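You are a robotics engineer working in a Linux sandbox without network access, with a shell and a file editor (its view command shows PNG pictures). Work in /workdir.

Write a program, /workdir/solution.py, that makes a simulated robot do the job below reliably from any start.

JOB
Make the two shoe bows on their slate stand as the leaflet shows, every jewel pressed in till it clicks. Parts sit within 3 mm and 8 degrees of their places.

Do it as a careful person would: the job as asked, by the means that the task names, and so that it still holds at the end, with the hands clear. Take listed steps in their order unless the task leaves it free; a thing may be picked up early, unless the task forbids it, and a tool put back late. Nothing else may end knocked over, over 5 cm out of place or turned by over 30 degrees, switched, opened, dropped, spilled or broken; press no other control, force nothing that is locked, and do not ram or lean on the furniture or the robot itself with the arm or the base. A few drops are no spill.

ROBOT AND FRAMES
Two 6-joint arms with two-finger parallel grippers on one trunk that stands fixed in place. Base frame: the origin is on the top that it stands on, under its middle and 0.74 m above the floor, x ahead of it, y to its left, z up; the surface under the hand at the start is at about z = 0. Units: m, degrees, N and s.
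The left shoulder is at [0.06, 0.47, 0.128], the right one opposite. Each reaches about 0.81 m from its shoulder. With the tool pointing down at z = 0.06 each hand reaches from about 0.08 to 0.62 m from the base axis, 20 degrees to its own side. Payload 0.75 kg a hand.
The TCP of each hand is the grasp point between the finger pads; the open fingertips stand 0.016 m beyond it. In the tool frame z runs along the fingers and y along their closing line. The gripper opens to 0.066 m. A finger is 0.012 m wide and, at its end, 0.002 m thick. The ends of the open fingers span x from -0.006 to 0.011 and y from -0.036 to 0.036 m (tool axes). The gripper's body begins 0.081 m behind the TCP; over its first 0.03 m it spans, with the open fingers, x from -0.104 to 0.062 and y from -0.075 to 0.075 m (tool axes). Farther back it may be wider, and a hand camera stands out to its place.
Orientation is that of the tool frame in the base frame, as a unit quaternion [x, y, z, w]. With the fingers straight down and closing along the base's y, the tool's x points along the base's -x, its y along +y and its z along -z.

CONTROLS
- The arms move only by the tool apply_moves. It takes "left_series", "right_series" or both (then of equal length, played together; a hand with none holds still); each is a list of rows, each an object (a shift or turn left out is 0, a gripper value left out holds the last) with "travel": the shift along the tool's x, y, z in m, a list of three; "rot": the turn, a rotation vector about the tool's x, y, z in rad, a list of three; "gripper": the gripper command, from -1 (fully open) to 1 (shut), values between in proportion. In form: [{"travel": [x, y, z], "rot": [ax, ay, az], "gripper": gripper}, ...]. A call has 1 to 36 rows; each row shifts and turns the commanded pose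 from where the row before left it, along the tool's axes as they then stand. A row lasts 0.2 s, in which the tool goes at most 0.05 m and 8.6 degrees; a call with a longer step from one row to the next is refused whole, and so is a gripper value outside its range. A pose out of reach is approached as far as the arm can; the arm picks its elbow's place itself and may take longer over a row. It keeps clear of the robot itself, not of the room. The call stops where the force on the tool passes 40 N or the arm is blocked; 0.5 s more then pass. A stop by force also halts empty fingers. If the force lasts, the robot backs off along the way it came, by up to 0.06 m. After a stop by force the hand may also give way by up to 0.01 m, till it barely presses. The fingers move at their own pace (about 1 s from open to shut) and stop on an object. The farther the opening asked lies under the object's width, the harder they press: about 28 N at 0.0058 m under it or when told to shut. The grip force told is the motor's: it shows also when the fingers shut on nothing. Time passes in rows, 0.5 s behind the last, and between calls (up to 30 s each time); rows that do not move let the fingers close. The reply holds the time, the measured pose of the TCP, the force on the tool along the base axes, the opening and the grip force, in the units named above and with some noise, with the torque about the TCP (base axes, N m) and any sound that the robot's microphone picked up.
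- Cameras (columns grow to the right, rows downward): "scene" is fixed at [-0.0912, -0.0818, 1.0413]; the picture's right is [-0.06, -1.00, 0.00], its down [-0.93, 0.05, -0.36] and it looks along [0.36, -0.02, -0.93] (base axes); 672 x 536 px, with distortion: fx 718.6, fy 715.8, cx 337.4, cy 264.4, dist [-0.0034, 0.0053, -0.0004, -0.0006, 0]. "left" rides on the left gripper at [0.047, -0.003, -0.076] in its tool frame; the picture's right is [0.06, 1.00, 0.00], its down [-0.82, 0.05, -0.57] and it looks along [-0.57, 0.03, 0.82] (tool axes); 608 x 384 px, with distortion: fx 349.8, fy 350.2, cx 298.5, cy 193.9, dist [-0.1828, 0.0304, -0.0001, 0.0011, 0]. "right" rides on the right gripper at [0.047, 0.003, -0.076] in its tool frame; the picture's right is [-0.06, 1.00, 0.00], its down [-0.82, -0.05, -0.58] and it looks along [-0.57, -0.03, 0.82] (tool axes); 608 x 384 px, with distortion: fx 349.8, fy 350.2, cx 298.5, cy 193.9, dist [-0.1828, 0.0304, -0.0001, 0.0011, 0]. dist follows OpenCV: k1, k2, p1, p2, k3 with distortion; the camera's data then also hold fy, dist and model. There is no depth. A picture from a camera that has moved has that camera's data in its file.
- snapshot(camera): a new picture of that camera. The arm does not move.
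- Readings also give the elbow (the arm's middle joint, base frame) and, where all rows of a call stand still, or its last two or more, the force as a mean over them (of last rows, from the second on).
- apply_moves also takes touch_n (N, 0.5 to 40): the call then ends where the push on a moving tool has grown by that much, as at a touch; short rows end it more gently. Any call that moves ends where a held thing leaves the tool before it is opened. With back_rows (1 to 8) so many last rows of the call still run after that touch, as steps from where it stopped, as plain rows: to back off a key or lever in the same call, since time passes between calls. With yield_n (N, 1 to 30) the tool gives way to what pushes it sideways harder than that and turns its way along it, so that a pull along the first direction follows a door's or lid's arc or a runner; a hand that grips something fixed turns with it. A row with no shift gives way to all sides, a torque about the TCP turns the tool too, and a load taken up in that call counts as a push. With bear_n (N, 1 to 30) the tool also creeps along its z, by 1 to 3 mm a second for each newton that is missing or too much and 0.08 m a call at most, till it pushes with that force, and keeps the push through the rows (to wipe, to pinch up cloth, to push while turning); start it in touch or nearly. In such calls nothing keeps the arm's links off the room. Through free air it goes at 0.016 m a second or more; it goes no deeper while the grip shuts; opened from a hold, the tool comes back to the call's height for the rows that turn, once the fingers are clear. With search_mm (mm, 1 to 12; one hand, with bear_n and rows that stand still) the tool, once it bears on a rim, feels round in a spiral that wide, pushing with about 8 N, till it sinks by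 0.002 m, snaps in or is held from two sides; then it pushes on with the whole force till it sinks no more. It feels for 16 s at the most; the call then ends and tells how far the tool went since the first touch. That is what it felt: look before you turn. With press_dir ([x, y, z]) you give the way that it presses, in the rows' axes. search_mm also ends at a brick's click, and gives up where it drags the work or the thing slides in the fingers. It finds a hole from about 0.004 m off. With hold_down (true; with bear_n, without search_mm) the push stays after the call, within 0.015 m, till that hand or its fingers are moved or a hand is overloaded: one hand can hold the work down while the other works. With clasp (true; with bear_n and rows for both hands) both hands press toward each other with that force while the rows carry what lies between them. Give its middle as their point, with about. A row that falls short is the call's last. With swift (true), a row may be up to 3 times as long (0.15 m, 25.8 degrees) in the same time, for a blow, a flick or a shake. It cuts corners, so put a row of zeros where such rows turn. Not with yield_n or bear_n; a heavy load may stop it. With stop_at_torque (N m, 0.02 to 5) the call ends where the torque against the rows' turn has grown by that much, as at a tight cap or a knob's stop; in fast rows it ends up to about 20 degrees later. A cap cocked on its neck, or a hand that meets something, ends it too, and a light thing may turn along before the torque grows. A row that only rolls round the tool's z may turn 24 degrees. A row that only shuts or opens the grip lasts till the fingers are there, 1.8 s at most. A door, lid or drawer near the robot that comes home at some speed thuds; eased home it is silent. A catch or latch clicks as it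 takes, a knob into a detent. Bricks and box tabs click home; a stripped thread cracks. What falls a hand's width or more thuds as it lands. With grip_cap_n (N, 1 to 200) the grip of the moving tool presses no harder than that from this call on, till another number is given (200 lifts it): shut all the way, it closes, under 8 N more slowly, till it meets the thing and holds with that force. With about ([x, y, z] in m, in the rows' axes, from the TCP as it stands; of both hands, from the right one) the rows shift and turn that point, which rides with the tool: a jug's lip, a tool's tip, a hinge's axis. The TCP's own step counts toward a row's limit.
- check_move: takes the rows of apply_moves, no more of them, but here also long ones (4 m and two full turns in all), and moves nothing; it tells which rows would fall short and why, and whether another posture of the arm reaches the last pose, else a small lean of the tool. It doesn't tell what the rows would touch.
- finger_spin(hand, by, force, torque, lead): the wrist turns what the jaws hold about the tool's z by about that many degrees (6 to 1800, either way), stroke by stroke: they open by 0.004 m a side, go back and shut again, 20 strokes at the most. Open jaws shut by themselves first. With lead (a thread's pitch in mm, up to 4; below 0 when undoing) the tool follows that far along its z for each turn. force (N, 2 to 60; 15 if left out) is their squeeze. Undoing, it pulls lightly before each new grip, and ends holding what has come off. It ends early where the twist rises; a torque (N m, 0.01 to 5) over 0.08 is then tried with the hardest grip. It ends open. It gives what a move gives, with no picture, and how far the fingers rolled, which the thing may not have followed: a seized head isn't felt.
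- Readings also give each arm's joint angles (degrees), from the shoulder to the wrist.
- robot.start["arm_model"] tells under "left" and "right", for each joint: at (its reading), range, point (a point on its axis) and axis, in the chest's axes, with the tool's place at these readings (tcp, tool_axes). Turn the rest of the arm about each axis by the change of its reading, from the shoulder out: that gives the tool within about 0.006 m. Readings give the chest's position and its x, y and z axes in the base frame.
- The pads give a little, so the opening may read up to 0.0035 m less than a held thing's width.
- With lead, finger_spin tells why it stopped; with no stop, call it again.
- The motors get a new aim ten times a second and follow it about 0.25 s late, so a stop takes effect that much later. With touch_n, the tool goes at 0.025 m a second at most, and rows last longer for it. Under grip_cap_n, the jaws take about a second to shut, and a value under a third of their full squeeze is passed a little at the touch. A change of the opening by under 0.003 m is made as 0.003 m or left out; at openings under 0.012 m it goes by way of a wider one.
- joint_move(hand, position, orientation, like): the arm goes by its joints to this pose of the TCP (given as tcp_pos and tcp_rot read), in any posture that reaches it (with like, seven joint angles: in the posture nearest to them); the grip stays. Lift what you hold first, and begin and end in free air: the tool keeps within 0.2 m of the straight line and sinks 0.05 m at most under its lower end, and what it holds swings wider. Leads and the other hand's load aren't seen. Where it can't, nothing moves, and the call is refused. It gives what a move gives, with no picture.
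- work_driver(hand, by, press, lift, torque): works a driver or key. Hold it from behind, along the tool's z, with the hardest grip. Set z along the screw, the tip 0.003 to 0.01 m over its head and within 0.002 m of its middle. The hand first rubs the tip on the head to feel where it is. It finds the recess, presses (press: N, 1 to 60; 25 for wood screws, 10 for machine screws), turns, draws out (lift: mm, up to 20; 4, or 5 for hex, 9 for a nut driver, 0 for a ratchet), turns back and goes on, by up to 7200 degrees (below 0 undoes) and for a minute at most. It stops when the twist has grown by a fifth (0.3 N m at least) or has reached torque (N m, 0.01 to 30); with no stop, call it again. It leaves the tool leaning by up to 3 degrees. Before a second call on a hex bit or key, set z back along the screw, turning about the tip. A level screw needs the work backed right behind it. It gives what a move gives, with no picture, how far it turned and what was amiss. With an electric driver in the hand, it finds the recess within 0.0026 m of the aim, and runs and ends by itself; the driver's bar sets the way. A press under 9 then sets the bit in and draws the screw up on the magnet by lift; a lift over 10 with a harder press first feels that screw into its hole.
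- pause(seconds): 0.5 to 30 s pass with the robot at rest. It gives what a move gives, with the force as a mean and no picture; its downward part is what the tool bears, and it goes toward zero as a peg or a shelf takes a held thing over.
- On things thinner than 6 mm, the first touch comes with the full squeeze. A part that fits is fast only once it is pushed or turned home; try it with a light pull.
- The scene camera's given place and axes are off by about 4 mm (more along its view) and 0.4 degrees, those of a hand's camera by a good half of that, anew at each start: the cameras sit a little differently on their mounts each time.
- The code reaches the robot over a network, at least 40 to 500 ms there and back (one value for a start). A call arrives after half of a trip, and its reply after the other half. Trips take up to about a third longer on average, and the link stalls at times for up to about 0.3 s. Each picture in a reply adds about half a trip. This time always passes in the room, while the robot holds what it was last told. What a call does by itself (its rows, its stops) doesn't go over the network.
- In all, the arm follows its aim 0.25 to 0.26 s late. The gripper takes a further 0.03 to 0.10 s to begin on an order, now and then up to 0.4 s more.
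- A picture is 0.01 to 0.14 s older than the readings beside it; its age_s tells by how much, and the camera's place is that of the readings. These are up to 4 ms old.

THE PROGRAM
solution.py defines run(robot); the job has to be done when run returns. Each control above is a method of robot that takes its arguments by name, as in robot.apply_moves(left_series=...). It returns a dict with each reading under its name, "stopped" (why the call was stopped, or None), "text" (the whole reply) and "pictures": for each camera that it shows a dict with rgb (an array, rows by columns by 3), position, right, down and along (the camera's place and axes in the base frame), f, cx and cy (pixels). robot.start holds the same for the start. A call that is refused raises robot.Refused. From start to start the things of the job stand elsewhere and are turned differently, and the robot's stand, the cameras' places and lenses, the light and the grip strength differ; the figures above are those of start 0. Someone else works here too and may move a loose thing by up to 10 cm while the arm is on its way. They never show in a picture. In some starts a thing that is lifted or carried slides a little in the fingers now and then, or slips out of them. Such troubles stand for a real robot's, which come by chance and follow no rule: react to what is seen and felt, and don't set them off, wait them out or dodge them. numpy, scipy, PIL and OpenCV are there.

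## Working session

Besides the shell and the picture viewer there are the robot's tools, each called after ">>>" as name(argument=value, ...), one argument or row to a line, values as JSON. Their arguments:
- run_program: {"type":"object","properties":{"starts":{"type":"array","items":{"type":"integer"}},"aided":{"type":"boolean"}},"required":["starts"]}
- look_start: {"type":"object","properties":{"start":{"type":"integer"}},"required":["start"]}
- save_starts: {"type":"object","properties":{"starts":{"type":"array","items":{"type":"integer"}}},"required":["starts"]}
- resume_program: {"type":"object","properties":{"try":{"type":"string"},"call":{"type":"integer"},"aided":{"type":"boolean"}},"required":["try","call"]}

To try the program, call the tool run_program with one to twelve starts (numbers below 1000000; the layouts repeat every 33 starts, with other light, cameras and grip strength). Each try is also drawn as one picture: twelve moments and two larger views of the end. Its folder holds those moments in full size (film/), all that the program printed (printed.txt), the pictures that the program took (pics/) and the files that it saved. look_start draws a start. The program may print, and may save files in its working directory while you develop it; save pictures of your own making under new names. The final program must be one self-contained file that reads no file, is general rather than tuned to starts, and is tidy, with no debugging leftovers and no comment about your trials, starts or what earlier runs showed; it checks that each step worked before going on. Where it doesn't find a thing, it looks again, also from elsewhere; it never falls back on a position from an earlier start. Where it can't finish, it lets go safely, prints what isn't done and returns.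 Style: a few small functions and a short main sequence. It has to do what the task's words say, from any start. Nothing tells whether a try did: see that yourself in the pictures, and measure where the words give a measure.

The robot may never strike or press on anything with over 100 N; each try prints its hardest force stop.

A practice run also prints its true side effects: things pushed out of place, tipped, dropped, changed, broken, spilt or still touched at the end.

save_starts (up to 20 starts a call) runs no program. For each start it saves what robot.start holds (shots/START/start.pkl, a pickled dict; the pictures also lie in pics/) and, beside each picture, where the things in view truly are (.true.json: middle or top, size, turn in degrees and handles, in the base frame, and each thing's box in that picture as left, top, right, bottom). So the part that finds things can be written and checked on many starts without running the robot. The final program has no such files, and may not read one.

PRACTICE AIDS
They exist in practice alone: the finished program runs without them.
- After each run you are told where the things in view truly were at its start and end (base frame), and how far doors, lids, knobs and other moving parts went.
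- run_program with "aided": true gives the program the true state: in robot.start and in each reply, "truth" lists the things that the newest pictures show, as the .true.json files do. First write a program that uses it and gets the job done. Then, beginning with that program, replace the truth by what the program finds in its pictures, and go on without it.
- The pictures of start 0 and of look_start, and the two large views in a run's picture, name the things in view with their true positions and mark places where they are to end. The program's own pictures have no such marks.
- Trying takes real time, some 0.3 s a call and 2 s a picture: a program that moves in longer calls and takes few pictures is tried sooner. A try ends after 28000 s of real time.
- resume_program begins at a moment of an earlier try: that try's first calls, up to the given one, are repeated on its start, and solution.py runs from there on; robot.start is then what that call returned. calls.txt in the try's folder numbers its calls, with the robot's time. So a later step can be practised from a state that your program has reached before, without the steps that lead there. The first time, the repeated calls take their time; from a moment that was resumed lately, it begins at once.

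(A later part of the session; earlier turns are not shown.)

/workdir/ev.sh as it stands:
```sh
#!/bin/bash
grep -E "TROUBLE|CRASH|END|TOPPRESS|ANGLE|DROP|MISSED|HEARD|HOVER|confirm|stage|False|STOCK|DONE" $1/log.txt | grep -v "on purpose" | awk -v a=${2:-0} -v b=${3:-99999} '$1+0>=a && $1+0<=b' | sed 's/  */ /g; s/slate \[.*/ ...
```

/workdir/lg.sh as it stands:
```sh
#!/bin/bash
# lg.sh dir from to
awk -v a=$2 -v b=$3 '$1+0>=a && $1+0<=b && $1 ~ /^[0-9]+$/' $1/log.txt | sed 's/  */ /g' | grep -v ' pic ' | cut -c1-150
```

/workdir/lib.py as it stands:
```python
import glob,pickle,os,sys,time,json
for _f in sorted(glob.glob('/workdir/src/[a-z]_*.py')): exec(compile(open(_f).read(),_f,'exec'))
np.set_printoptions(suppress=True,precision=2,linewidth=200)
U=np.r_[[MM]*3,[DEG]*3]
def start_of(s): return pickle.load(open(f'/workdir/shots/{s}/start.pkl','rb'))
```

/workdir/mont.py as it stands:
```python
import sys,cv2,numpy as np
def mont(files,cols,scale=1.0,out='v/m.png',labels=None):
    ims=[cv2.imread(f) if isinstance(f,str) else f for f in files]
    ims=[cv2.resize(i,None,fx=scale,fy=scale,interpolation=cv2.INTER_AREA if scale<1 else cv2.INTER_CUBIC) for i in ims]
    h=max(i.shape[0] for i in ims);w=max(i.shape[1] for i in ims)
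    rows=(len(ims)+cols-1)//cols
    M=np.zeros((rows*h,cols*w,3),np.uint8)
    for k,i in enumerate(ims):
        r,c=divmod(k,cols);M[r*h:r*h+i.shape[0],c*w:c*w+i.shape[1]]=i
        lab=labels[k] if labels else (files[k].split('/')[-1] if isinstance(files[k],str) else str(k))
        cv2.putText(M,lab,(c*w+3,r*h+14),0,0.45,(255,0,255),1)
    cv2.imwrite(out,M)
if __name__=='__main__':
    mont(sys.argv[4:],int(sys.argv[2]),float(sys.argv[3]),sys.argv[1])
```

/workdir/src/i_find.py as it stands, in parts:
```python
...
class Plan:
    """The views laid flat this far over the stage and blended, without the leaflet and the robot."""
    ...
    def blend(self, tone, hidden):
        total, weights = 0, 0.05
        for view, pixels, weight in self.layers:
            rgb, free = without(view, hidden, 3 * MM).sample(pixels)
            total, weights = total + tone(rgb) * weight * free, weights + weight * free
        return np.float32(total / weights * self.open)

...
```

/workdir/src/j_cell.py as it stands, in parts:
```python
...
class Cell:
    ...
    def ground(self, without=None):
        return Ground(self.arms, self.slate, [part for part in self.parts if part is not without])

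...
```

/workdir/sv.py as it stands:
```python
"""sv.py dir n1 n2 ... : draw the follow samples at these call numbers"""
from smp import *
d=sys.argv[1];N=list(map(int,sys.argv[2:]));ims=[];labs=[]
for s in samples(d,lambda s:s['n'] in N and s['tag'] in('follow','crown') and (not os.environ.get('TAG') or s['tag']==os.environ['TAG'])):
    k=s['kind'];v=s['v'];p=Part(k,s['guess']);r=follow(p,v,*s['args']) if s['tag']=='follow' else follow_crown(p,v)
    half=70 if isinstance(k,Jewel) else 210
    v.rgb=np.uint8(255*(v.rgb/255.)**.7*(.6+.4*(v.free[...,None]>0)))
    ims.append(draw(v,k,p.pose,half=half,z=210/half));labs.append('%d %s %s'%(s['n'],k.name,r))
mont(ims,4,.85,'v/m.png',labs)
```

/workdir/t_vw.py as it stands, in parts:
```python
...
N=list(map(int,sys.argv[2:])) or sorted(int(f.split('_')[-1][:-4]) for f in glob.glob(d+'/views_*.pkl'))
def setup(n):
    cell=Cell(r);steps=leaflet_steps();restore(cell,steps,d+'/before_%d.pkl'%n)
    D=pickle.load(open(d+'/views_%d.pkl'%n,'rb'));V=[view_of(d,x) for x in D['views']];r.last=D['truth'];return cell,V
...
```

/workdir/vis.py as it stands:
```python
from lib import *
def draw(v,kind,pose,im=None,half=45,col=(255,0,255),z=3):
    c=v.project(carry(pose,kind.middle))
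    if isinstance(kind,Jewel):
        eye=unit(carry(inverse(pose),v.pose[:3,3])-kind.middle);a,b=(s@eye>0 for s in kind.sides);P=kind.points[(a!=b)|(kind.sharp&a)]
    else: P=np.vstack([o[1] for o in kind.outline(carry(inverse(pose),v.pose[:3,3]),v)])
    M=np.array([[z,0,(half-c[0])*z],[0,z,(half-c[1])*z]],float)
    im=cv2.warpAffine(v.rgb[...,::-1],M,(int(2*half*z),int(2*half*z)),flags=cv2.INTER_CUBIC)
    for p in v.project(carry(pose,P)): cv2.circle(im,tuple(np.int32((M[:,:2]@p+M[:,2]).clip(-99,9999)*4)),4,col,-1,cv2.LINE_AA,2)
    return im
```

>>> run_program(
  starts=[6,7,8,14,15,16,18,20],
  aided=true,
)

```text
start 6: the program ran to its end; ended at 782 s after 496 calls; force stops 0; side effects: none; picture: runs/022_start6/film.png
truly, at the start (base frame, m): ribbon tail middle [0.197, 0.321, 0.013], turned -128.0 degrees; glitter bow middle [0.444, -0.331, 0.016], turned -169.0 degrees; ribbon tail middle [0.291, -0.335, 0.015], turned -85.0 degrees; glitter bow middle [0.43, 0.315, 0.016], turned -178.0 degrees; knot jewel middle [0.466, 0.172, 0.018], turned 118.0 degrees; knot jewel middle [0.432, 0.01, 0.018], turned -169.0 degrees; round jewel middle [0.39, 0.107, 0.018], turned 90.0 degrees; round jewel middle [0.451, 0.221, 0.018], turned -101.0 degrees; round jewel middle [0.384, 0.067, 0.018], turned 46.0 degrees; round jewel middle [0.421, -0.05, 0.018], turned -78.0 degrees; round jewel middle [0.504, 0.006, 0.009], turned -42.0 degrees; round jewel middle [0.401, -0.201, 0.018], turned 59.0 degrees; round jewel middle [0.483, -0.082, 0.018], turned 73.0 degrees; round jewel middle [0.373, -0.072, 0.018], turned -73.0 degrees; slate bow stand middle [0.283, 0.02, 0.028], turned -90.0 degrees; bow project board middle [0.345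, 0.02, 0.005], turned -90.0 degrees
truly, at the end (base frame, m): ribbon tail middle [0.277, 0.102, 0.027], turned -89.0 degrees; glitter bow middle [0.301, 0.103, 0.037], turned -89.0 degrees; ribbon tail middle [0.277, -0.063, 0.027], turned -90.0 degrees; glitter bow middle [0.301, -0.063, 0.037], turned 90.0 degrees; knot jewel middle [0.301, 0.103, 0.048], turned 90.0 degrees; knot jewel middle [0.301, -0.063, 0.048], turned 90.0 degrees; round jewel middle [0.302, 0.077, 0.048], turned 135.0 degrees; round jewel middle [0.301, 0.129, 0.048], turned -72.0 degrees; round jewel middle [0.301, -0.037, 0.048], turned 31.0 degrees; round jewel middle [0.301, -0.089, 0.048], turned -141.0 degrees; round jewel middle [0.3, 0.153, 0.048], turned -87.0 degrees; round jewel middle [0.301, -0.113, 0.048], turned 44.0 degrees; round jewel middle [0.301, -0.013, 0.048], turned 87.0 degrees; round jewel middle [0.302, 0.053, 0.048], turned -58.0 degrees; napkin middle [0.341, 0.611, 0.016], its own corners [[0.477, 0.609, 0.001], [0.377, 0.569, 0.002], [0.251, 0.672, 0.001], [0.357, 0.733, 0.001]], 31% lying open; blue t-shirt middle [0.379, -0.595, 0.036], its own corners (two of the hem, then the upper outer ends) [[0.375, -0.516, 0.005], [0.383, -0.588, 0.005], [0.281, -0.644, 0.005], [0.456, -0.54, 0.005]], the middle of its top edge [0.356, -0.679, 0.009], 20% lying open
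Both bows stand on the slate, and every jewel has clicked home.

start 7: the program ran to its end; ended at 1954 s after 856 calls; force stops 0; side effects: none; picture: runs/022_start7/film.png
truly, at the start (base frame, m): ribbon tail middle [0.24, 0.232, 0.015], turned -95.0 degrees; glitter bow middle [0.48, -0.363, 0.016], turned 146.0 degrees; ribbon tail middle [0.305, -0.327, 0.015], turned 76.0 degrees; glitter bow middle [0.365, 0.204, 0.016], turned -29.0 degrees; knot jewel middle [0.47, -0.075, 0.018], turned -90.0 degrees; knot jewel middle [0.506, -0.171, 0.011], turned 1.0 degrees; round jewel middle [0.366, 0.037, 0.018], turned -44.0 degrees; round jewel middle [0.474, -0.217, 0.018], turned -50.0 degrees; round jewel middle [0.365, -0.239, 0.018], turned -133.0 degrees; round jewel middle [0.47, 0.066, 0.018], turned -25.0 degrees; round jewel middle [0.401, -0.165, 0.018], turned 123.0 degrees; round jewel middle [0.39, -0.051, 0.018], turned 90.0 degrees; round jewel middle [0.421, -0.218, 0.018], turned 31.0 degrees; round jewel middle [0.378, -0.013, 0.018], turned -101.0 degrees; slate bow stand middle [0.283, -0.08, 0.028], turned -90.0 degrees; bow project board middle [0.345, -0.08, 0.005], turned -90.0 degrees
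truly, at the end (base frame, m): ribbon tail middle [0.277, 0.003, 0.027], turned -90.0 degrees; glitter bow middle [0.301, 0.003, 0.037], turned -90.0 degrees; ribbon tail middle [0.278, -0.163, 0.027], turned -90.0 degrees; glitter bow middle [0.302, -0.162, 0.037], turned -90.0 degrees; knot jewel middle [0.301, 0.003, 0.048], turned -90.0 degrees; knot jewel middle [0.424, 0.11, 0.021], turned 93.0 degrees; round jewel middle [0.366, 0.037, 0.018], turned -44.0 degrees; round jewel middle [0.365, -0.239, 0.018], turned -133.0 degrees; round jewel middle [0.47, 0.066, 0.018], turned -25.0 degrees; round jewel middle [0.401, -0.165, 0.018], turned 123.0 degrees; round jewel middle [0.39, -0.051, 0.018], turned 90.0 degrees; round jewel middle [0.421, -0.218, 0.018], turned 31.0 degrees; round jewel middle [0.378, -0.013, 0.018], turned -101.0 degrees; slate bow stand middle [0.283, -0.08, 0.028], turned -90.0 degrees; blue t-shirt middle [0.38, -0.695, 0.036], its own corners (two of the hem, then the upper outer ends) [[0.375, -0.616, 0.005], [0.383, -0.688, 0.005], [0.281, -0.744, 0.005], [0.456, -0.64, 0.005]], the middle of its top edge [0.357, -0.779, 0.009], 20% lying open; laundry tub middle [0.37, -0.692, 0.045], turned 0.0 degrees
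Trouble: the knot jewel is no longer where it was seen.
Trouble: the knot jewel is no longer where it was seen.
Trouble: the knot jewel is no longer where it was seen.
Trouble: the knot jewel is no longer where it was seen.
Trouble: the knot jewel is no longer where it was seen.
Trouble: the knot jewel is no longer where it was seen.
Trouble: the knot jewel is no longer where it was seen.
Trouble: the knot jewel is no longer where it was seen.
Trouble: the knot jewel is no longer where it was seen.
Trouble: the knot jewel is no longer where it was seen.
Trouble: the knot jewel is no longer where it was seen.
Trouble: the knot jewel is no longer where it was seen.
Trouble: the knot jewel is no longer where it was seen.
Trouble: the knot jewel is no longer where it was seen.
Not done: knot jewel, green jewel, green jewel, green jewel, green jewel, yellow jewel, yellow jewel, yellow jewel, yellow jewel.

start 8: the program ran to its end; ended at 979 s after 577 calls; force stops 0; side effects: none; picture: runs/022_start8/film.png
truly, at the start (base frame, m): ribbon tail middle [0.241, 0.201, 0.015], turned -158.0 degrees; glitter bow middle [0.468, -0.334, 0.016], turned 120.0 degrees; ribbon tail middle [0.208, -0.249, 0.015], turned 2.0 degrees; glitter bow middle [0.394, 0.277, 0.016], turned 12.0 degrees; knot jewel middle [0.415, -0.062, 0.018], turned 89.0 degrees; knot jewel middle [0.459, -0.193, 0.018], turned 159.0 degrees; round jewel middle [0.365, 0.159, 0.018], turned 140.0 degrees; round jewel middle [0.454, -0.083, 0.018], turned -25.0 degrees; round jewel middle [0.389, -0.215, 0.018], turned 89.0 degrees; round jewel middle [0.504, 0.076, 0.008], turned -146.0 degrees; round jewel middle [0.465, -0.013, 0.018], turned -61.0 degrees; round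 jewel middle [0.371, -0.168, 0.018], turned -71.0 degrees; round jewel middle [0.462, -0.152, 0.018], turned -5.0 degrees; round jewel middle [0.396, -0.019, 0.018], turned -167.0 degrees; slate bow stand middle [0.283, -0.03, 0.028], turned -90.0 degrees; bow project board middle [0.345, -0.03, 0.005], turned -90.0 degrees
truly, at the end (base frame, m): ribbon tail middle [0.278, 0.053, 0.027], turned -91.0 degrees; glitter bow middle [0.301, 0.053, 0.037], turned -90.0 degrees; ribbon tail middle [0.278, -0.113, 0.027], turned -89.0 degrees; glitter bow middle [0.302, -0.113, 0.037], turned -91.0 degrees; knot jewel middle [0.302, 0.053, 0.048], turned 90.0 degrees; knot jewel middle [0.302, -0.113, 0.048], turned 90.0 degrees; round jewel middle [0.301, 0.079, 0.048], turned -171.0 degrees; round jewel middle [0.302, -0.087, 0.048], turned 125.0 degrees; round jewel middle [0.302, -0.139, 0.048], turned 43.0 degrees; round jewel middle [0.301, 0.027, 0.048], turned 172.0 degrees; round jewel middle [0.301, 0.103, 0.048], turned -68.0 degrees; round jewel middle [0.302, -0.163, 0.048], turned -89.0 degrees; round jewel middle [0.303, -0.063, 0.048], turned -21.0 degrees; round jewel middle [0.301, 0.003, 0.048], turned -164.0 degrees; blue t-shirt middle [0.379, -0.645, 0.036], its own corners (two of the hem, then the upper outer ends) [[0.375, -0.566, 0.005], [0.383, -0.638, 0.005], [0.281, -0.694, 0.005], [0.456, -0.59, 0.005]], the middle of its top edge [0.356, -0.729, 0.009], 20% lying open; laundry tub middle [0.37, -0.642, 0.045], turned 0.0 degrees
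Both bows stand on the slate, and every jewel has clicked home.

start 14: the program ran to its end; ended at 1083 s after 646 calls; force stops 0; side effects: none; picture: runs/022_start14/film.png
truly, at the start (base frame, m): ribbon tail middle [0.28, 0.242, 0.015], turned -136.0 degrees; glitter bow middle [0.324, -0.451, 0.016], turned -178.0 degrees; ribbon tail middle [0.211, -0.328, 0.015], turned 163.0 degrees; glitter bow middle [0.441, 0.191, 0.016], turned 0.0 degrees; knot jewel middle [0.466, -0.14, 0.018], turned -94.0 degrees; knot jewel middle [0.435, -0.199, 0.018], turned 99.0 degrees; round jewel middle [0.373, -0.028, 0.018], turned 7.0 degrees; round jewel middle [0.507, 0.052, 0.008], turned -101.0 degrees; round jewel middle [0.369, -0.136, 0.018], turned 114.0 degrees; round jewel middle [0.452, -0.277, 0.018], turned -114.0 degrees; round jewel middle [0.503, 0.111, 0.009], turned 91.0 degrees; round jewel middle [0.375, -0.068, 0.018], turned -179.0 degrees; round jewel middle [0.415, -0.279, 0.018], turned 32.0 degrees; round jewel middle [0.391, -0.192, 0.018], turned -105.0 degrees; slate bow stand middle [0.283, -0.08, 0.028], turned -90.0 degrees; bow project board middle [0.345, -0.08, 0.005], turned -90.0 degrees
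truly, at the end (base frame, m): ribbon tail middle [0.278, 0.003, 0.027], turned -89.0 degrees; glitter bow middle [0.302, 0.004, 0.037], turned -89.0 degrees; ribbon tail middle [0.279, -0.163, 0.027], turned -90.0 degrees; glitter bow middle [0.302, -0.162, 0.037], turned -90.0 degrees; knot jewel middle [0.302, 0.004, 0.048], turned -90.0 degrees; knot jewel middle [0.302, -0.162, 0.048], turned 90.0 degrees; round jewel middle [0.302, -0.022, 0.048], turned -55.0 degrees; round jewel middle [0.302, 0.03, 0.048], turned 129.0 degrees; round jewel middle [0.302, -0.136, 0.048], turned 76.0 degrees; round jewel middle [0.302, -0.188, 0.048], turned -144.0 degrees; round jewel middle [0.302, 0.054, 0.048], turned 110.0 degrees; round jewel middle [0.302, -0.046, 0.048], turned 152.0 degrees; round jewel middle [0.302, -0.212, 0.048], turned 41.0 degrees; round jewel middle [0.302, -0.112, 0.048], turned -120.0 degrees; blue t-shirt middle [0.379, -0.695, 0.036], its own corners (two of the hem, then the upper outer ends) [[0.375, -0.616, 0.005], [0.383, -0.688, 0.005], [0.281, -0.744, 0.005], [0.456, -0.64, 0.005]], the middle of its top edge [0.356, -0.779, 0.009], 20% lying open; laundry tub middle [0.37, -0.692, 0.045], turned 0.0 degrees
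Trouble: the green jewel is no longer where it was seen.
Both bows stand on the slate, and every jewel has clicked home.

start 15: the program ran to its end; ended at 856 s after 523 calls; force stops 0; side effects: none; picture: runs/022_start15/film.png
truly, at the start (base frame, m): ribbon tail middle [0.233, 0.221, 0.015], turned 30.0 degrees; glitter bow middle [0.343, -0.337, 0.016], turned -122.0 degrees; ribbon tail middle [0.208, -0.397, 0.015], turned -66.0 degrees; glitter bow middle [0.462, 0.229, 0.016], turned 7.0 degrees; knot jewel middle [0.407, 0.085, 0.018], turned -107.0 degrees; knot jewel middle [0.471, -0.211, 0.018], turned 13.0 degrees; round jewel middle [0.399, -0.136, 0.018], turned -179.0 degrees; round jewel middle [0.465, -0.044, 0.018], turned 62.0 degrees; round jewel middle [0.384, -0.23, 0.018], turned 22.0 degrees; round jewel middle [0.418, -0.206, 0.018], turned 71.0 degrees; round jewel middle [0.463, 0.052, 0.018], turned -139.0 degrees; round jewel middle [0.382, 0.012, 0.018], turned -161.0 degrees; round jewel middle [0.471, -0.095, 0.018], turned 125.0 degrees; round jewel middle [0.51, -0.304, 0.008], turned 60.0 degrees; slate bow stand middle [0.283, -0.08, 0.028], turned -90.0 degrees; bow project board middle [0.345, -0.08, 0.005], turned -90.0 degrees
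truly, at the end (base frame, m): ribbon tail middle [0.278, 0.002, 0.027], turned -89.0 degrees; glitter bow middle [0.302, 0.003, 0.037], turned -90.0 degrees; ribbon tail middle [0.278, -0.163, 0.027], turned -90.0 degrees; glitter bow middle [0.302, -0.162, 0.037], turned -90.0 degrees; knot jewel middle [0.301, 0.003, 0.048], turned -90.0 degrees; knot jewel middle [0.302, -0.163, 0.048], turned 89.0 degrees; round jewel middle [0.302, -0.023, 0.048], turned 137.0 degrees; round jewel middle [0.301, 0.029, 0.048], turned 105.0 degrees; round jewel middle [0.302, -0.188, 0.048], turned -23.0 degrees; round jewel middle [0.302, -0.136, 0.048], turned 27.0 degrees; round jewel middle [0.301, 0.053, 0.048], turned -155.0 degrees; round jewel middle [0.302, -0.047, 0.048], turned -161.0 degrees; round jewel middle [0.302, -0.112, 0.048], turned 110.0 degrees; round jewel middle [0.302, -0.212, 0.048], turned -157.0 degrees; napkin middle [0.341, 0.511, 0.016], its own corners [[0.477, 0.509, 0.001], [0.377, 0.469, 0.002], [0.251, 0.572, 0.001], [0.357, 0.633, 0.001]], 31% lying open; slate bow stand middle [0.283, -0.08, 0.028], turned -90.0 degrees
Trouble: the left arm stopped in row 21 (left hand): the held thing left the tool; the commanded pose is now the measured one.
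Both bows stand on the slate, and every jewel has clicked home.

start 16: the program ran to its end; ended at 1213 s after 697 calls; force stops 0; side effects: none; picture: runs/022_start16/film.png
truly, at the start (base frame, m): ribbon tail middle [0.224, 0.29, 0.015], turned 81.0 degrees; glitter bow middle [0.463, -0.361, 0.016], turned -141.0 degrees; ribbon tail middle [0.219, -0.346, 0.015], turned -118.0 degrees; glitter bow middle [0.482, 0.306, 0.016], turned -89.0 degrees; knot jewel middle [0.461, 0.007, 0.018], turned -92.0 degrees; knot jewel middle [0.413, -0.143, 0.018], turned -11.0 degrees; round jewel middle [0.395, 0.126, 0.018], turned 77.0 degrees; round jewel middle [0.418, -0.08, 0.018], turned -10.0 degrees; round jewel middle [0.382, -0.076, 0.018], turned -161.0 degrees; round jewel middle [0.505, -0.226, 0.008], turned 36.0 degrees; round jewel middle [0.464, 0.084, 0.018], turned -172.0 degrees; round jewel middle [0.39, -0.001, 0.018], turned 90.0 degrees; round jewel middle [0.479, -0.181, 0.018], turned 14.0 degrees; round jewel middle [0.373, -0.176, 0.018], turned 93.0 degrees; slate bow stand middle [0.283, -0.03, 0.028], turned -90.0 degrees; bow project board middle [0.345, -0.03, 0.005], turned -90.0 degrees
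truly, at the end (base frame, m): ribbon tail middle [0.278, 0.053, 0.027], turned -90.0 degrees; glitter bow middle [0.302, 0.053, 0.037], turned -90.0 degrees; ribbon tail middle [0.279, -0.113, 0.027], turned -89.0 degrees; glitter bow middle [0.302, -0.113, 0.037], turned -89.0 degrees; knot jewel middle [0.301, 0.053, 0.048], turned 91.0 degrees; knot jewel middle [0.302, -0.113, 0.048], turned 90.0 degrees; round jewel middle [0.302, 0.079, 0.048], turned -57.0 degrees; round jewel middle [0.302, -0.087, 0.048], turned -53.0 degrees; round jewel middle [0.302, 0.027, 0.048], turned -130.0 degrees; round jewel middle [0.302, -0.139, 0.048], turned -173.0 degrees; round jewel middle [0.302, 0.103, 0.048], turned 68.0 degrees; round jewel middle [0.302, 0.003, 0.048], turned 69.0 degrees; round jewel middle [0.303, -0.163, 0.048], turned 14.0 degrees; round jewel middle [0.302, -0.063, 0.048], turned 78.0 degrees; napkin middle [0.34, 0.561, 0.016], its own corners [[0.476, 0.559, 0.001], [0.377, 0.52, 0.002], [0.25, 0.622, 0.001], [0.356, 0.683, 0.001]], 31% lying open; blue t-shirt middle [0.38, -0.645, 0.036], its own corners (two of the hem, then the upper outer ends) [[0.375, -0.566, 0.005], [0.383, -0.638, 0.005], [0.281, -0.694, 0.005], [0.456, -0.59, 0.005]], the middle of its top edge [0.357, -0.729, 0.009], 20% lying open
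Trouble: the yellow jewel does not go in.
Both bows stand on the slate, and every jewel has clicked home.

start 18: the program ran to its end; ended at 1563 s after 693 calls; force stops 0; side effects: none; picture: runs/022_start18/film.png
truly, at the start (base frame, m): ribbon tail middle [0.239, 0.251, 0.015], turned 175.0 degrees; glitter bow middle [0.419, -0.378, 0.016], turned 4.0 degrees; ribbon tail middle [0.234, -0.424, 0.015], turned 44.0 degrees; glitter bow middle [0.434, 0.286, 0.016], turned 147.0 degrees; knot jewel middle [0.475, 0.1, 0.018], turned -94.0 degrees; knot jewel middle [0.42, -0.23, 0.018], turned -90.0 degrees; round jewel middle [0.379, -0.179, 0.018], turned 90.0 degrees; round jewel middle [0.42, 0.118, 0.018], turned 105.0 degrees; round jewel middle [0.395, -0.129, 0.018], turned 83.0 degrees; round jewel middle [0.46, -0.201, 0.018], turned -131.0 degrees; round jewel middle [0.437, -0.092, 0.018], turned 165.0 degrees; round jewel middle [0.384, -0.012, 0.018], turned -128.0 degrees; round jewel middle [0.481, -0.128, 0.018], turned -6.0 degrees; round jewel middle [0.511, -0.313, 0.008], turned 36.0 degrees; slate bow stand middle [0.283, -0.08, 0.028], turned -90.0 degrees; bow project board middle [0.345, -0.08, 0.005], turned -90.0 degrees
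truly, at the end (base frame, m): ribbon tail middle [0.278, -0.163, 0.027], turned -90.0 degrees; glitter bow middle [0.419, -0.378, 0.016], turned 4.0 degrees; ribbon tail middle [0.135, -0.346, 0.005], turned 146.0 degrees; glitter bow middle [0.434, 0.286, 0.016], turned 147.0 degrees; knot jewel middle [0.475, 0.1, 0.018], turned -94.0 degrees; round jewel middle [0.379, -0.179, 0.018], turned 90.0 degrees; round jewel middle [0.42, 0.118, 0.018], turned 105.0 degrees; round jewel middle [0.395, -0.129, 0.018], turned 83.0 degrees; round jewel middle [0.437, -0.092, 0.018], turned 165.0 degrees; round jewel middle [0.384, -0.012, 0.018], turned -128.0 degrees; round jewel middle [0.481, -0.128, 0.018], turned -6.0 degrees; round jewel middle [0.511, -0.313, 0.008], turned 36.0 degrees; napkin middle [0.341, 0.511, 0.016], its own corners [[0.477, 0.509, 0.001], [0.377, 0.469, 0.002], [0.251, 0.572, 0.001], [0.357, 0.633, 0.001]], 31% lying open; slate bow stand middle [0.283, -0.08, 0.028], turned -90.0 degrees; bow project board middle [0.345, -0.08, 0.005], turned -90.0 degrees; blue t-shirt middle [0.379, -0.695, 0.036], its own corners (two of the hem, then the upper outer ends) [[0.375, -0.616, 0.005], [0.383, -0.688, 0.005], [0.281, -0.744, 0.005], [0.456, -0.64, 0.005]], the middle of its top edge [0.356, -0.779, 0.009], 20% lying open
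Trouble: the right arm stopped in row 29 (right hand): the held thing left the tool; the commanded pose is now the measured one.
Trouble: a tail is not to be seen.
Trouble: a tail is not to be seen.
Trouble: a tail is not to be seen.
Trouble: a tail is not to be seen.
Trouble: a tail is not to be seen.
Trouble: a tail is not to be seen.
Trouble: a tail is not to be seen.
Trouble: a tail is not to be seen.
Trouble: a tail is not to be seen.
Trouble: a tail is not to be seen.
Trouble: a tail is not to be seen.
Trouble: a tail is not to be seen.
Trouble: a tail is not to be seen.
Not done: tail, blue bow, red bow, knot jewel, knot jewel, green jewel, green jewel, green jewel, green jewel, yellow jewel, yellow jewel, yellow jewel, yellow jewel.

start 20: the program ran to its end; ended at 922 s after 503 calls; force stops 0; side effects: none; picture: runs/022_start20/film.png
truly, at the start (base frame, m): ribbon tail middle [0.187, 0.271, 0.011], turned 130.0 degrees; glitter bow middle [0.372, -0.275, 0.016], turned -43.0 degrees; ribbon tail middle [0.189, -0.266, 0.012], turned -75.0 degrees; glitter bow middle [0.345, 0.377, 0.016], turned -161.0 degrees; knot jewel middle [0.405, 0.141, 0.018], turned -87.0 degrees; knot jewel middle [0.461, -0.118, 0.018], turned -47.0 degrees; round jewel middle [0.368, -0.112, 0.018], turned -127.0 degrees; round jewel middle [0.413, -0.155, 0.018], turned 51.0 degrees; round jewel middle [0.395, 0.096, 0.018], turned -147.0 degrees; round jewel middle [0.428, -0.031, 0.018], turned -151.0 degrees; round jewel middle [0.462, 0.195, 0.018], turned -31.0 degrees; round jewel middle [0.39, 0.049, 0.018], turned 90.0 degrees; round jewel middle [0.505, 0.072, 0.009], turned 5.0 degrees; round jewel middle [0.5, -0.216, 0.008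], turned -116.0 degrees; slate bow stand middle [0.283, 0.02, 0.028], turned -90.0 degrees; bow project board middle [0.345, 0.02, 0.005], turned -90.0 degrees
truly, at the end (base frame, m): ribbon tail middle [0.277, 0.102, 0.027], turned -90.0 degrees; glitter bow middle [0.302, 0.103, 0.037], turned 89.0 degrees; ribbon tail middle [0.278, -0.062, 0.027], turned -91.0 degrees; glitter bow middle [0.302, -0.062, 0.037], turned 90.0 degrees; knot jewel middle [0.301, 0.103, 0.048], turned -90.0 degrees; knot jewel middle [0.301, -0.063, 0.048], turned -90.0 degrees; round jewel middle [0.302, -0.036, 0.048], turned -142.0 degrees; round jewel middle [0.302, -0.088, 0.048], turned 50.0 degrees; round jewel middle [0.302, 0.129, 0.048], turned 150.0 degrees; round jewel middle [0.301, 0.077, 0.048], turned -123.0 degrees; round jewel middle [0.302, 0.153, 0.048], turned -92.0 degrees; round jewel middle [0.302, -0.012, 0.048], turned 61.0 degrees; round jewel middle [0.301, 0.053, 0.048], turned 35.0 degrees; round jewel middle [0.302, -0.112, 0.048], turned 124.0 degrees; blue t-shirt middle [0.38, -0.595, 0.036], its own corners (two of the hem, then the upper outer ends) [[0.375, -0.516, 0.005], [0.383, -0.588, 0.005], [0.281, -0.644, 0.005], [0.456, -0.54, 0.005]], the middle of its top edge [0.357, -0.679, 0.009], 20% lying open; laundry tub middle [0.37, -0.592, 0.045], turned 0.0 degrees
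Both bows stand on the slate, and every jewel has clicked home.
```

```bash
cd /workdir; ./ev.sh runs/022_start7 | head -24; echo; ./ev.sh runs/022_start18 | head -12; echo; ./ev.sh runs/022_start14 | grep -v DONE; echo;  ./ev.sh runs/022_start16 | grep -v DONE; echo; ./ev.sh runs/022_start15 | grep -v DONE
```

```text
 49 STOCK 28s missing [] 
 74 confirm True T[ -5 -83 27] y-90 t0
 74 DONE tail T[ -5 -83 27] y-90 t0 
105 confirm True T[-6 83 27] y-90 t0
105 DONE tail T[-6 83 27] y-90 t0 
105 MOVE blue bow [81.8 283.9 10.5 y151.1 t1.7] left stage [-160.0 -9.7 0.0 y-120.0 t0.0] lean 2 -> 0 
141 confirm True T[ 19 -82 37] y-90 t0
141 DONE blue bow T[ 19 -82 37] y-90 t0 
170 confirm True T[18 84 37] y-90 t0
170 DONE red bow T[18 84 37] y-90 t0 
208 DONE knot jewel T[18 83 48] y-90 t0 T[18 83 37] y-90 t0 
208 MOVE knot jewel [217.7 -90.7 15.2 y-178.0 t129.0] right stage [140.0 183.4 21.5 y-90.0 t95.0] lean 16 -> 50 
227 MOVE knot jewel [141.1 181.5 21.2 y177.8 t90.0] left stage [139.5 -8.8 10.1 y-60.0 t10.0] lean 40 -> 40 
229 follow knot jewel False sc0.21 d [0. 0. 0. 0. 0. 0.] [141.1 181.5 21.2 y177.8 t90.0] T[141 190 21] y93 t90
229 TROUBLE the knot jewel is no longer where it was seen
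275 STOCK 145s missing [] 
275 MOVE knot jewel [141.2 181.8 21.0 y-1.0 t90.0] left stage [139.5 -8.8 10.1 y-60.0 t10.0] lean 40 -> 40 
277 follow knot jewel False sc0.23 d [0. 0. 0. 0. 0. 0.] [141.2 181.8 21.0 y-1.0 t90.0] T[141 190 21] y93 t90
277 TROUBLE the knot jewel is no longer where it was seen
323 STOCK 145s missing [] 
323 MOVE knot jewel [141.3 181.8 21.0 y-1.3 t90.0] left stage [139.5 -8.8 10.1 y-60.0 t10.0] lean 40 -> 40 
325 follow knot jewel False sc0.21 d [0. 0. 0. 0. 0. 0.] [141.3 181.8 21.0 y-1.3 t90.0] T[141 190 21] y93 t90
325 TROUBLE the knot jewel is no longer where it was seen
371 STOCK 15s missing [] 

 49 STOCK 20s missing [] 
 49 MOVE tail [-65.3 -327.5 10.1 y43.9 t0.7] right stage [-139.8 -131.5 0.0 y-120.0 t0.0] lean 40 -> 40 
 58 HEARD thud
 58 TROUBLE the right arm stopped in row 29 (right hand): the held thing left the tool; the commanded pose is now the measured one
102 STOCK 17s missing ['tail'] 
102 MOVE tail [-45.7 308.2 10.2 y175.2 t1.0] left stage [-139.8 -31.5 0.0 y-120.0 t0.0] lean 1 -> 0 
138 confirm True T[ -5 -83 27] y-90 t0
138 DONE tail T[ -5 -83 27] y-90 t0 
138 TROUBLE a tail is not to be seen
184 STOCK 25s missing ['tail'] 
184 TROUBLE a tail is not to be seen
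230 STOCK 22s missing ['tail'] 

 54 STOCK 48s missing [] 
 75 confirm True T[-6 82 27] y-90 t0
 96 confirm True T[ -5 -84 27] y-90 t0
116 confirm True T[18 83 37] y-90 t0
116 MOVE blue bow [157.9 270.9 10.4 y-0.0 t0.9] left stage [-160.0 177.3 0.0 y-60.0 t0.0] lean 1 -> 0 
152 confirm True T[ 18 -83 37] y-91 t0
292 TOPPRESS 1
292 confirm True T[ 19 -57 48] y74 t0
325 MOVE green jewel [223.8 132.3 16.0 y-179.8 t180.0] left stage [140.0 184.2 17.9 y-90.0 t100.0] lean 40 -> 40 
345 MOVE green jewel [138.3 185.3 16.9 y4.0 t90.0] right stage [139.5 176.5 10.1 y60.0 t10.0] lean 40 -> 40 
348 follow green jewel False sc-0.71 d [0. 0. 0. 0. 0. 0.] [138.3 185.3 16.9 y4.0 t90.0] T[220 191 9] y91 t90
348 TROUBLE the green jewel is no longer where it was seen
401 STOCK 43s missing [] 
401 MOVE green jewel [83.9 255.8 16.9 y-166.6 t90.0] left stage [140.0 -21.7 10.1 y-90.0 t10.0] lean 30 -> 50 
476 snap_in False snaps 0 entered 0.8
485 snap_in False snaps 0 entered 0.1
498 snap_in False snaps 0 entered 0.4
504 snap_in False snaps 0 entered 0.6
573 MOVE yellow jewel [213.3 190.3 9.4 y92.8 t90.0] left stage [140.0 184.3 19.4 y-90.0 t90.0] lean 16 -> 15 
592 MOVE yellow jewel [138.9 183.0 19.4 y-175.5 t90.0] right stage [-159.8 -21.7 0.1 y75.0 t10.0] lean 50 -> 30 
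642 ANGLE blue bow 0.2 T[ 19 -82 37] y-90 t0
645 ANGLE red bow 0.6 T[19 84 37] y-89 t0
646 END real 1866s cpu 155s

 49 STOCK 12s missing [] 
 49 MOVE tail [-43.3 -327.2 10.1 y-117.8 t0.7] right stage [-160.0 -173.2 -0.0 y0.0 t0.0] lean 41 -> 40 
 82 confirm True T[ -5 -83 27] y-90 t0
103 confirm True T[-6 83 27] y-90 t0
142 confirm True T[ 18 -83 37] y-90 t0
170 confirm True T[19 84 37] y-90 t0
333 MOVE green jewel [222.0 -195.8 16.0 y18.1 t180.0] right stage [140.0 -43.5 17.9 y90.0 t100.0] lean 40 -> 40 
353 MOVE green jewel [139.7 -47.1 16.9 y176.4 t90.0] left stage [140.0 -35.7 10.1 y90.0 t10.0] lean 45 -> 35 
492 snap_in False snaps 0 entered 0.1
503 snap_in False snaps 0 entered 0.3
517 snap_in False snaps 0 entered 0.4
538 snap_in False snaps 0 entered 0.3
554 snap_in False snaps 0 entered 0.3
563 snap_in False snaps 0 entered 0.1
564 TROUBLE the yellow jewel does not go in
618 STOCK 1s missing [] 
693 ANGLE blue bow 0.4 T[ 19 -83 37] y-89 t0
696 ANGLE red bow -0.1 T[19 83 37] y-90 t0
697 END real 2102s cpu 68s

 49 STOCK 13s missing [] 
 49 MOVE tail [-54.3 -307.6 10.4 y-65.5 t0.3] right stage [-160.0 -106.8 -0.0 y0.0 t0.0] lean 40 -> 40 
 82 confirm True T[ -6 -84 27] y-90 t0
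103 confirm True T[-6 82 27] y-89 t0
103 MOVE blue bow [178.8 309.2 9.9 y7.7 t0.6] left stage [-160.0 -30.2 0.0 y-120.0 t0.0] lean 10 -> 10 
111 TROUBLE the left arm stopped in row 21 (left hand): the held thing left the tool; the commanded pose is now the measured one
158 STOCK 13s missing [] 
181 confirm True T[18 82 37] y-90 t0
202 confirm True T[ 19 -83 37] y-90 t0
450 MOVE yellow jewel [227.0 -223.2 16.0 y-175.0 t180.0] right stage [140.0 182.9 20.3 y-90.0 t100.0] lean 30 -> 50 
471 MOVE yellow jewel [141.0 179.1 19.4 y176.2 t90.0] left stage [140.0 -9.3 10.1 y-90.0 t10.0] lean 40 -> 40 
520 ANGLE blue bow 0.1 T[ 19 -82 37] y-90 t0
522 ANGLE red bow -0.1 T[19 83 37] y-90 t0
523 END real 1438s cpu 76s
```

```bash
cd /workdir && ./lg.sh runs/022_start7 220 232; cat smp.py | head -30; python3 sv.py runs/022_start7 229 277 325 210
```

```text
220 lift: moved [-0.97 -0.36 25.87]
227 tipped? [140. 190.33 21.22] 1.20 knot jewel [141.1 181.5 21.2 y177.8 t90.0] T[141 190 21] y93 t90
227 MOVE knot jewel [141.1 181.5 21.2 y177.8 t90.0] left stage [139.5 -8.8 10.1 y-60.0 t10.0] lean 40 -> 40 grip [-0.77 0. 6.14] 4.7s
228 swoop [ 0.55 -1.53 5.13 -0.71 0.31 0.58] el85
229 follow knot jewel False sc0.21 d [0. 0. 0. 0. 0. 0.] [141.1 181.5 21.2 y177.8 t90.0] T[141 190 21] y93 t90
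229 TROUBLE the knot jewel is no longer where it was seen
230 grip 66.0 -> 66.0 [141.66 186.22 51.8 ] F [ 0.5 -0.1 1.3]
231 lift: moved [-0.6 -0.69 29.53]
from lib import *
from vis import draw
from mont import mont
WORD={TAIL:'tail',RED:'glitter',BLUE:'glitter',KNOT:'knot',GREEN:'round',YELLOW:'round'}
def view_of(d,r):
    fs=sorted([f for f in glob.glob(d+'/pics/*.png') if not os.path.basename(f).startswith('000_')],key=lambda f:int(os.path.basename(f).split('_')[0]))
    v=View(dict(r['meta'],rgb=cv2.imread(fs[r['pic']-1])[...,::-1].copy()),r['width']);v.pose,v.tips,v.tint=r['pose'],r['tips'],r['tint']
    v.free=np.unpackbits(r['free'])[:760*460].reshape(460,760);return v
def samples(d,keep=lambda s:True):
    f=open(d+'/samples.pkl','rb');o=None
    while True:
        try: s=pickle.load(f)
        except Exception: return
        s['kind']=KINDS[s['kind']];s['d']=d
        if keep(s): s['v']=view_of(d,s['view']);yield s
def true_of(s,spot):
    if s['o'] is None: return None
    T=[t for t in s['truth'] or [] if WORD[s['kind']] in t['name']]
    if not T: return None
    t=min(T,key=lambda t:length(t['centre']-s['o']-spot));return dict(t,centre=t['centre']-s['o'])
def centre(kind,pose): return carry(pose,np.array([0,-.0235,.0046]) if kind is TAIL else Z*(.006 if isinstance(kind,Plate) else .008))
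```

View /workdir/v/m.png

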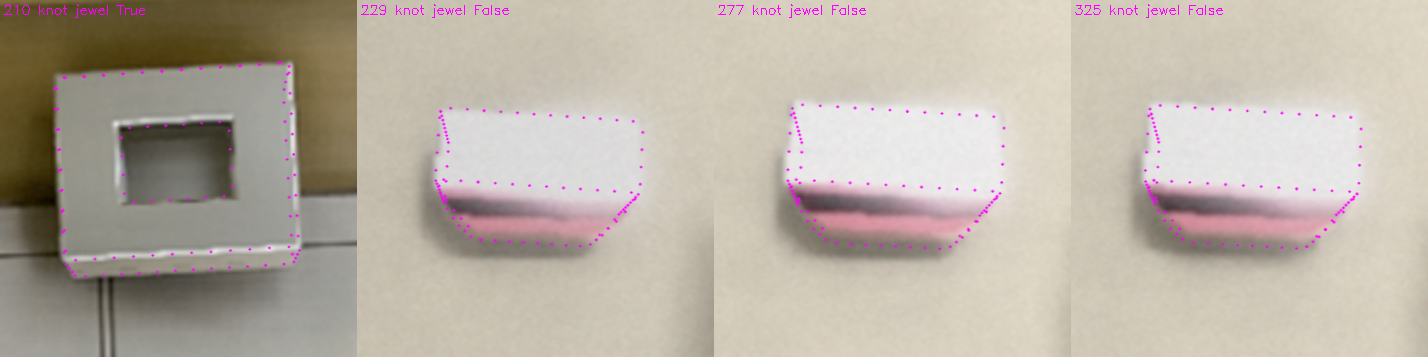

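```bash
cd /workdir && cat > t_pl.py <<'P'
import sys;sys.argv=sys.argv[:3]
from t_vw import *
cell,V=setup(N[0]);cell.parts=[p for p in cell.parts if p.place]
plan=Plan(V,cell.ground(),10*MM)
im=np.dstack([plan.blend(lambda rgb:rgb[...,c],[]) for c in (2,1,0)])
plan.open=plan.open|True
im2=np.dstack([plan.blend(lambda rgb:rgb[...,c],[]) for c in (2,1,0)])
g=plan.blend(TAIL.tone,[])
out=np.vstack([im[::-1,::-1],im2[::-1,::-1],np.dstack([g]*3)[::-1,::-1]])
cv2.imwrite('/workdir/v/m.png',cv2.resize(np.uint8(out.clip(0,1)*230),None,fx=1.5,fy=1.5))
P
ls runs/022_start18/views*; python3 t_pl.py runs/022_start18 95 2>&1 | tail -1
```

```text
runs/022_start18/views_178.pkl
runs/022_start18/views_224.pkl
runs/022_start18/views_270.pkl
runs/022_start18/views_316.pkl
runs/022_start18/views_362.pkl
runs/022_start18/views_408.pkl
runs/022_start18/views_42.pkl
runs/022_start18/views_454.pkl
runs/022_start18/views_500.pkl
runs/022_start18/views_546.pkl
runs/022_start18/views_592.pkl
runs/022_start18/views_638.pkl
runs/022_start18/views_684.pkl
runs/022_start18/views_96.pkl
FileNotFoundError: [Errno 2] No such file or directory: '/workdir/runs/022_start18/before_95.pkl'
```

```bash
cd /workdir && python3 t_pl.py runs/022_start18 96 2>&1 | tail -1
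```

```text
(no output)
```

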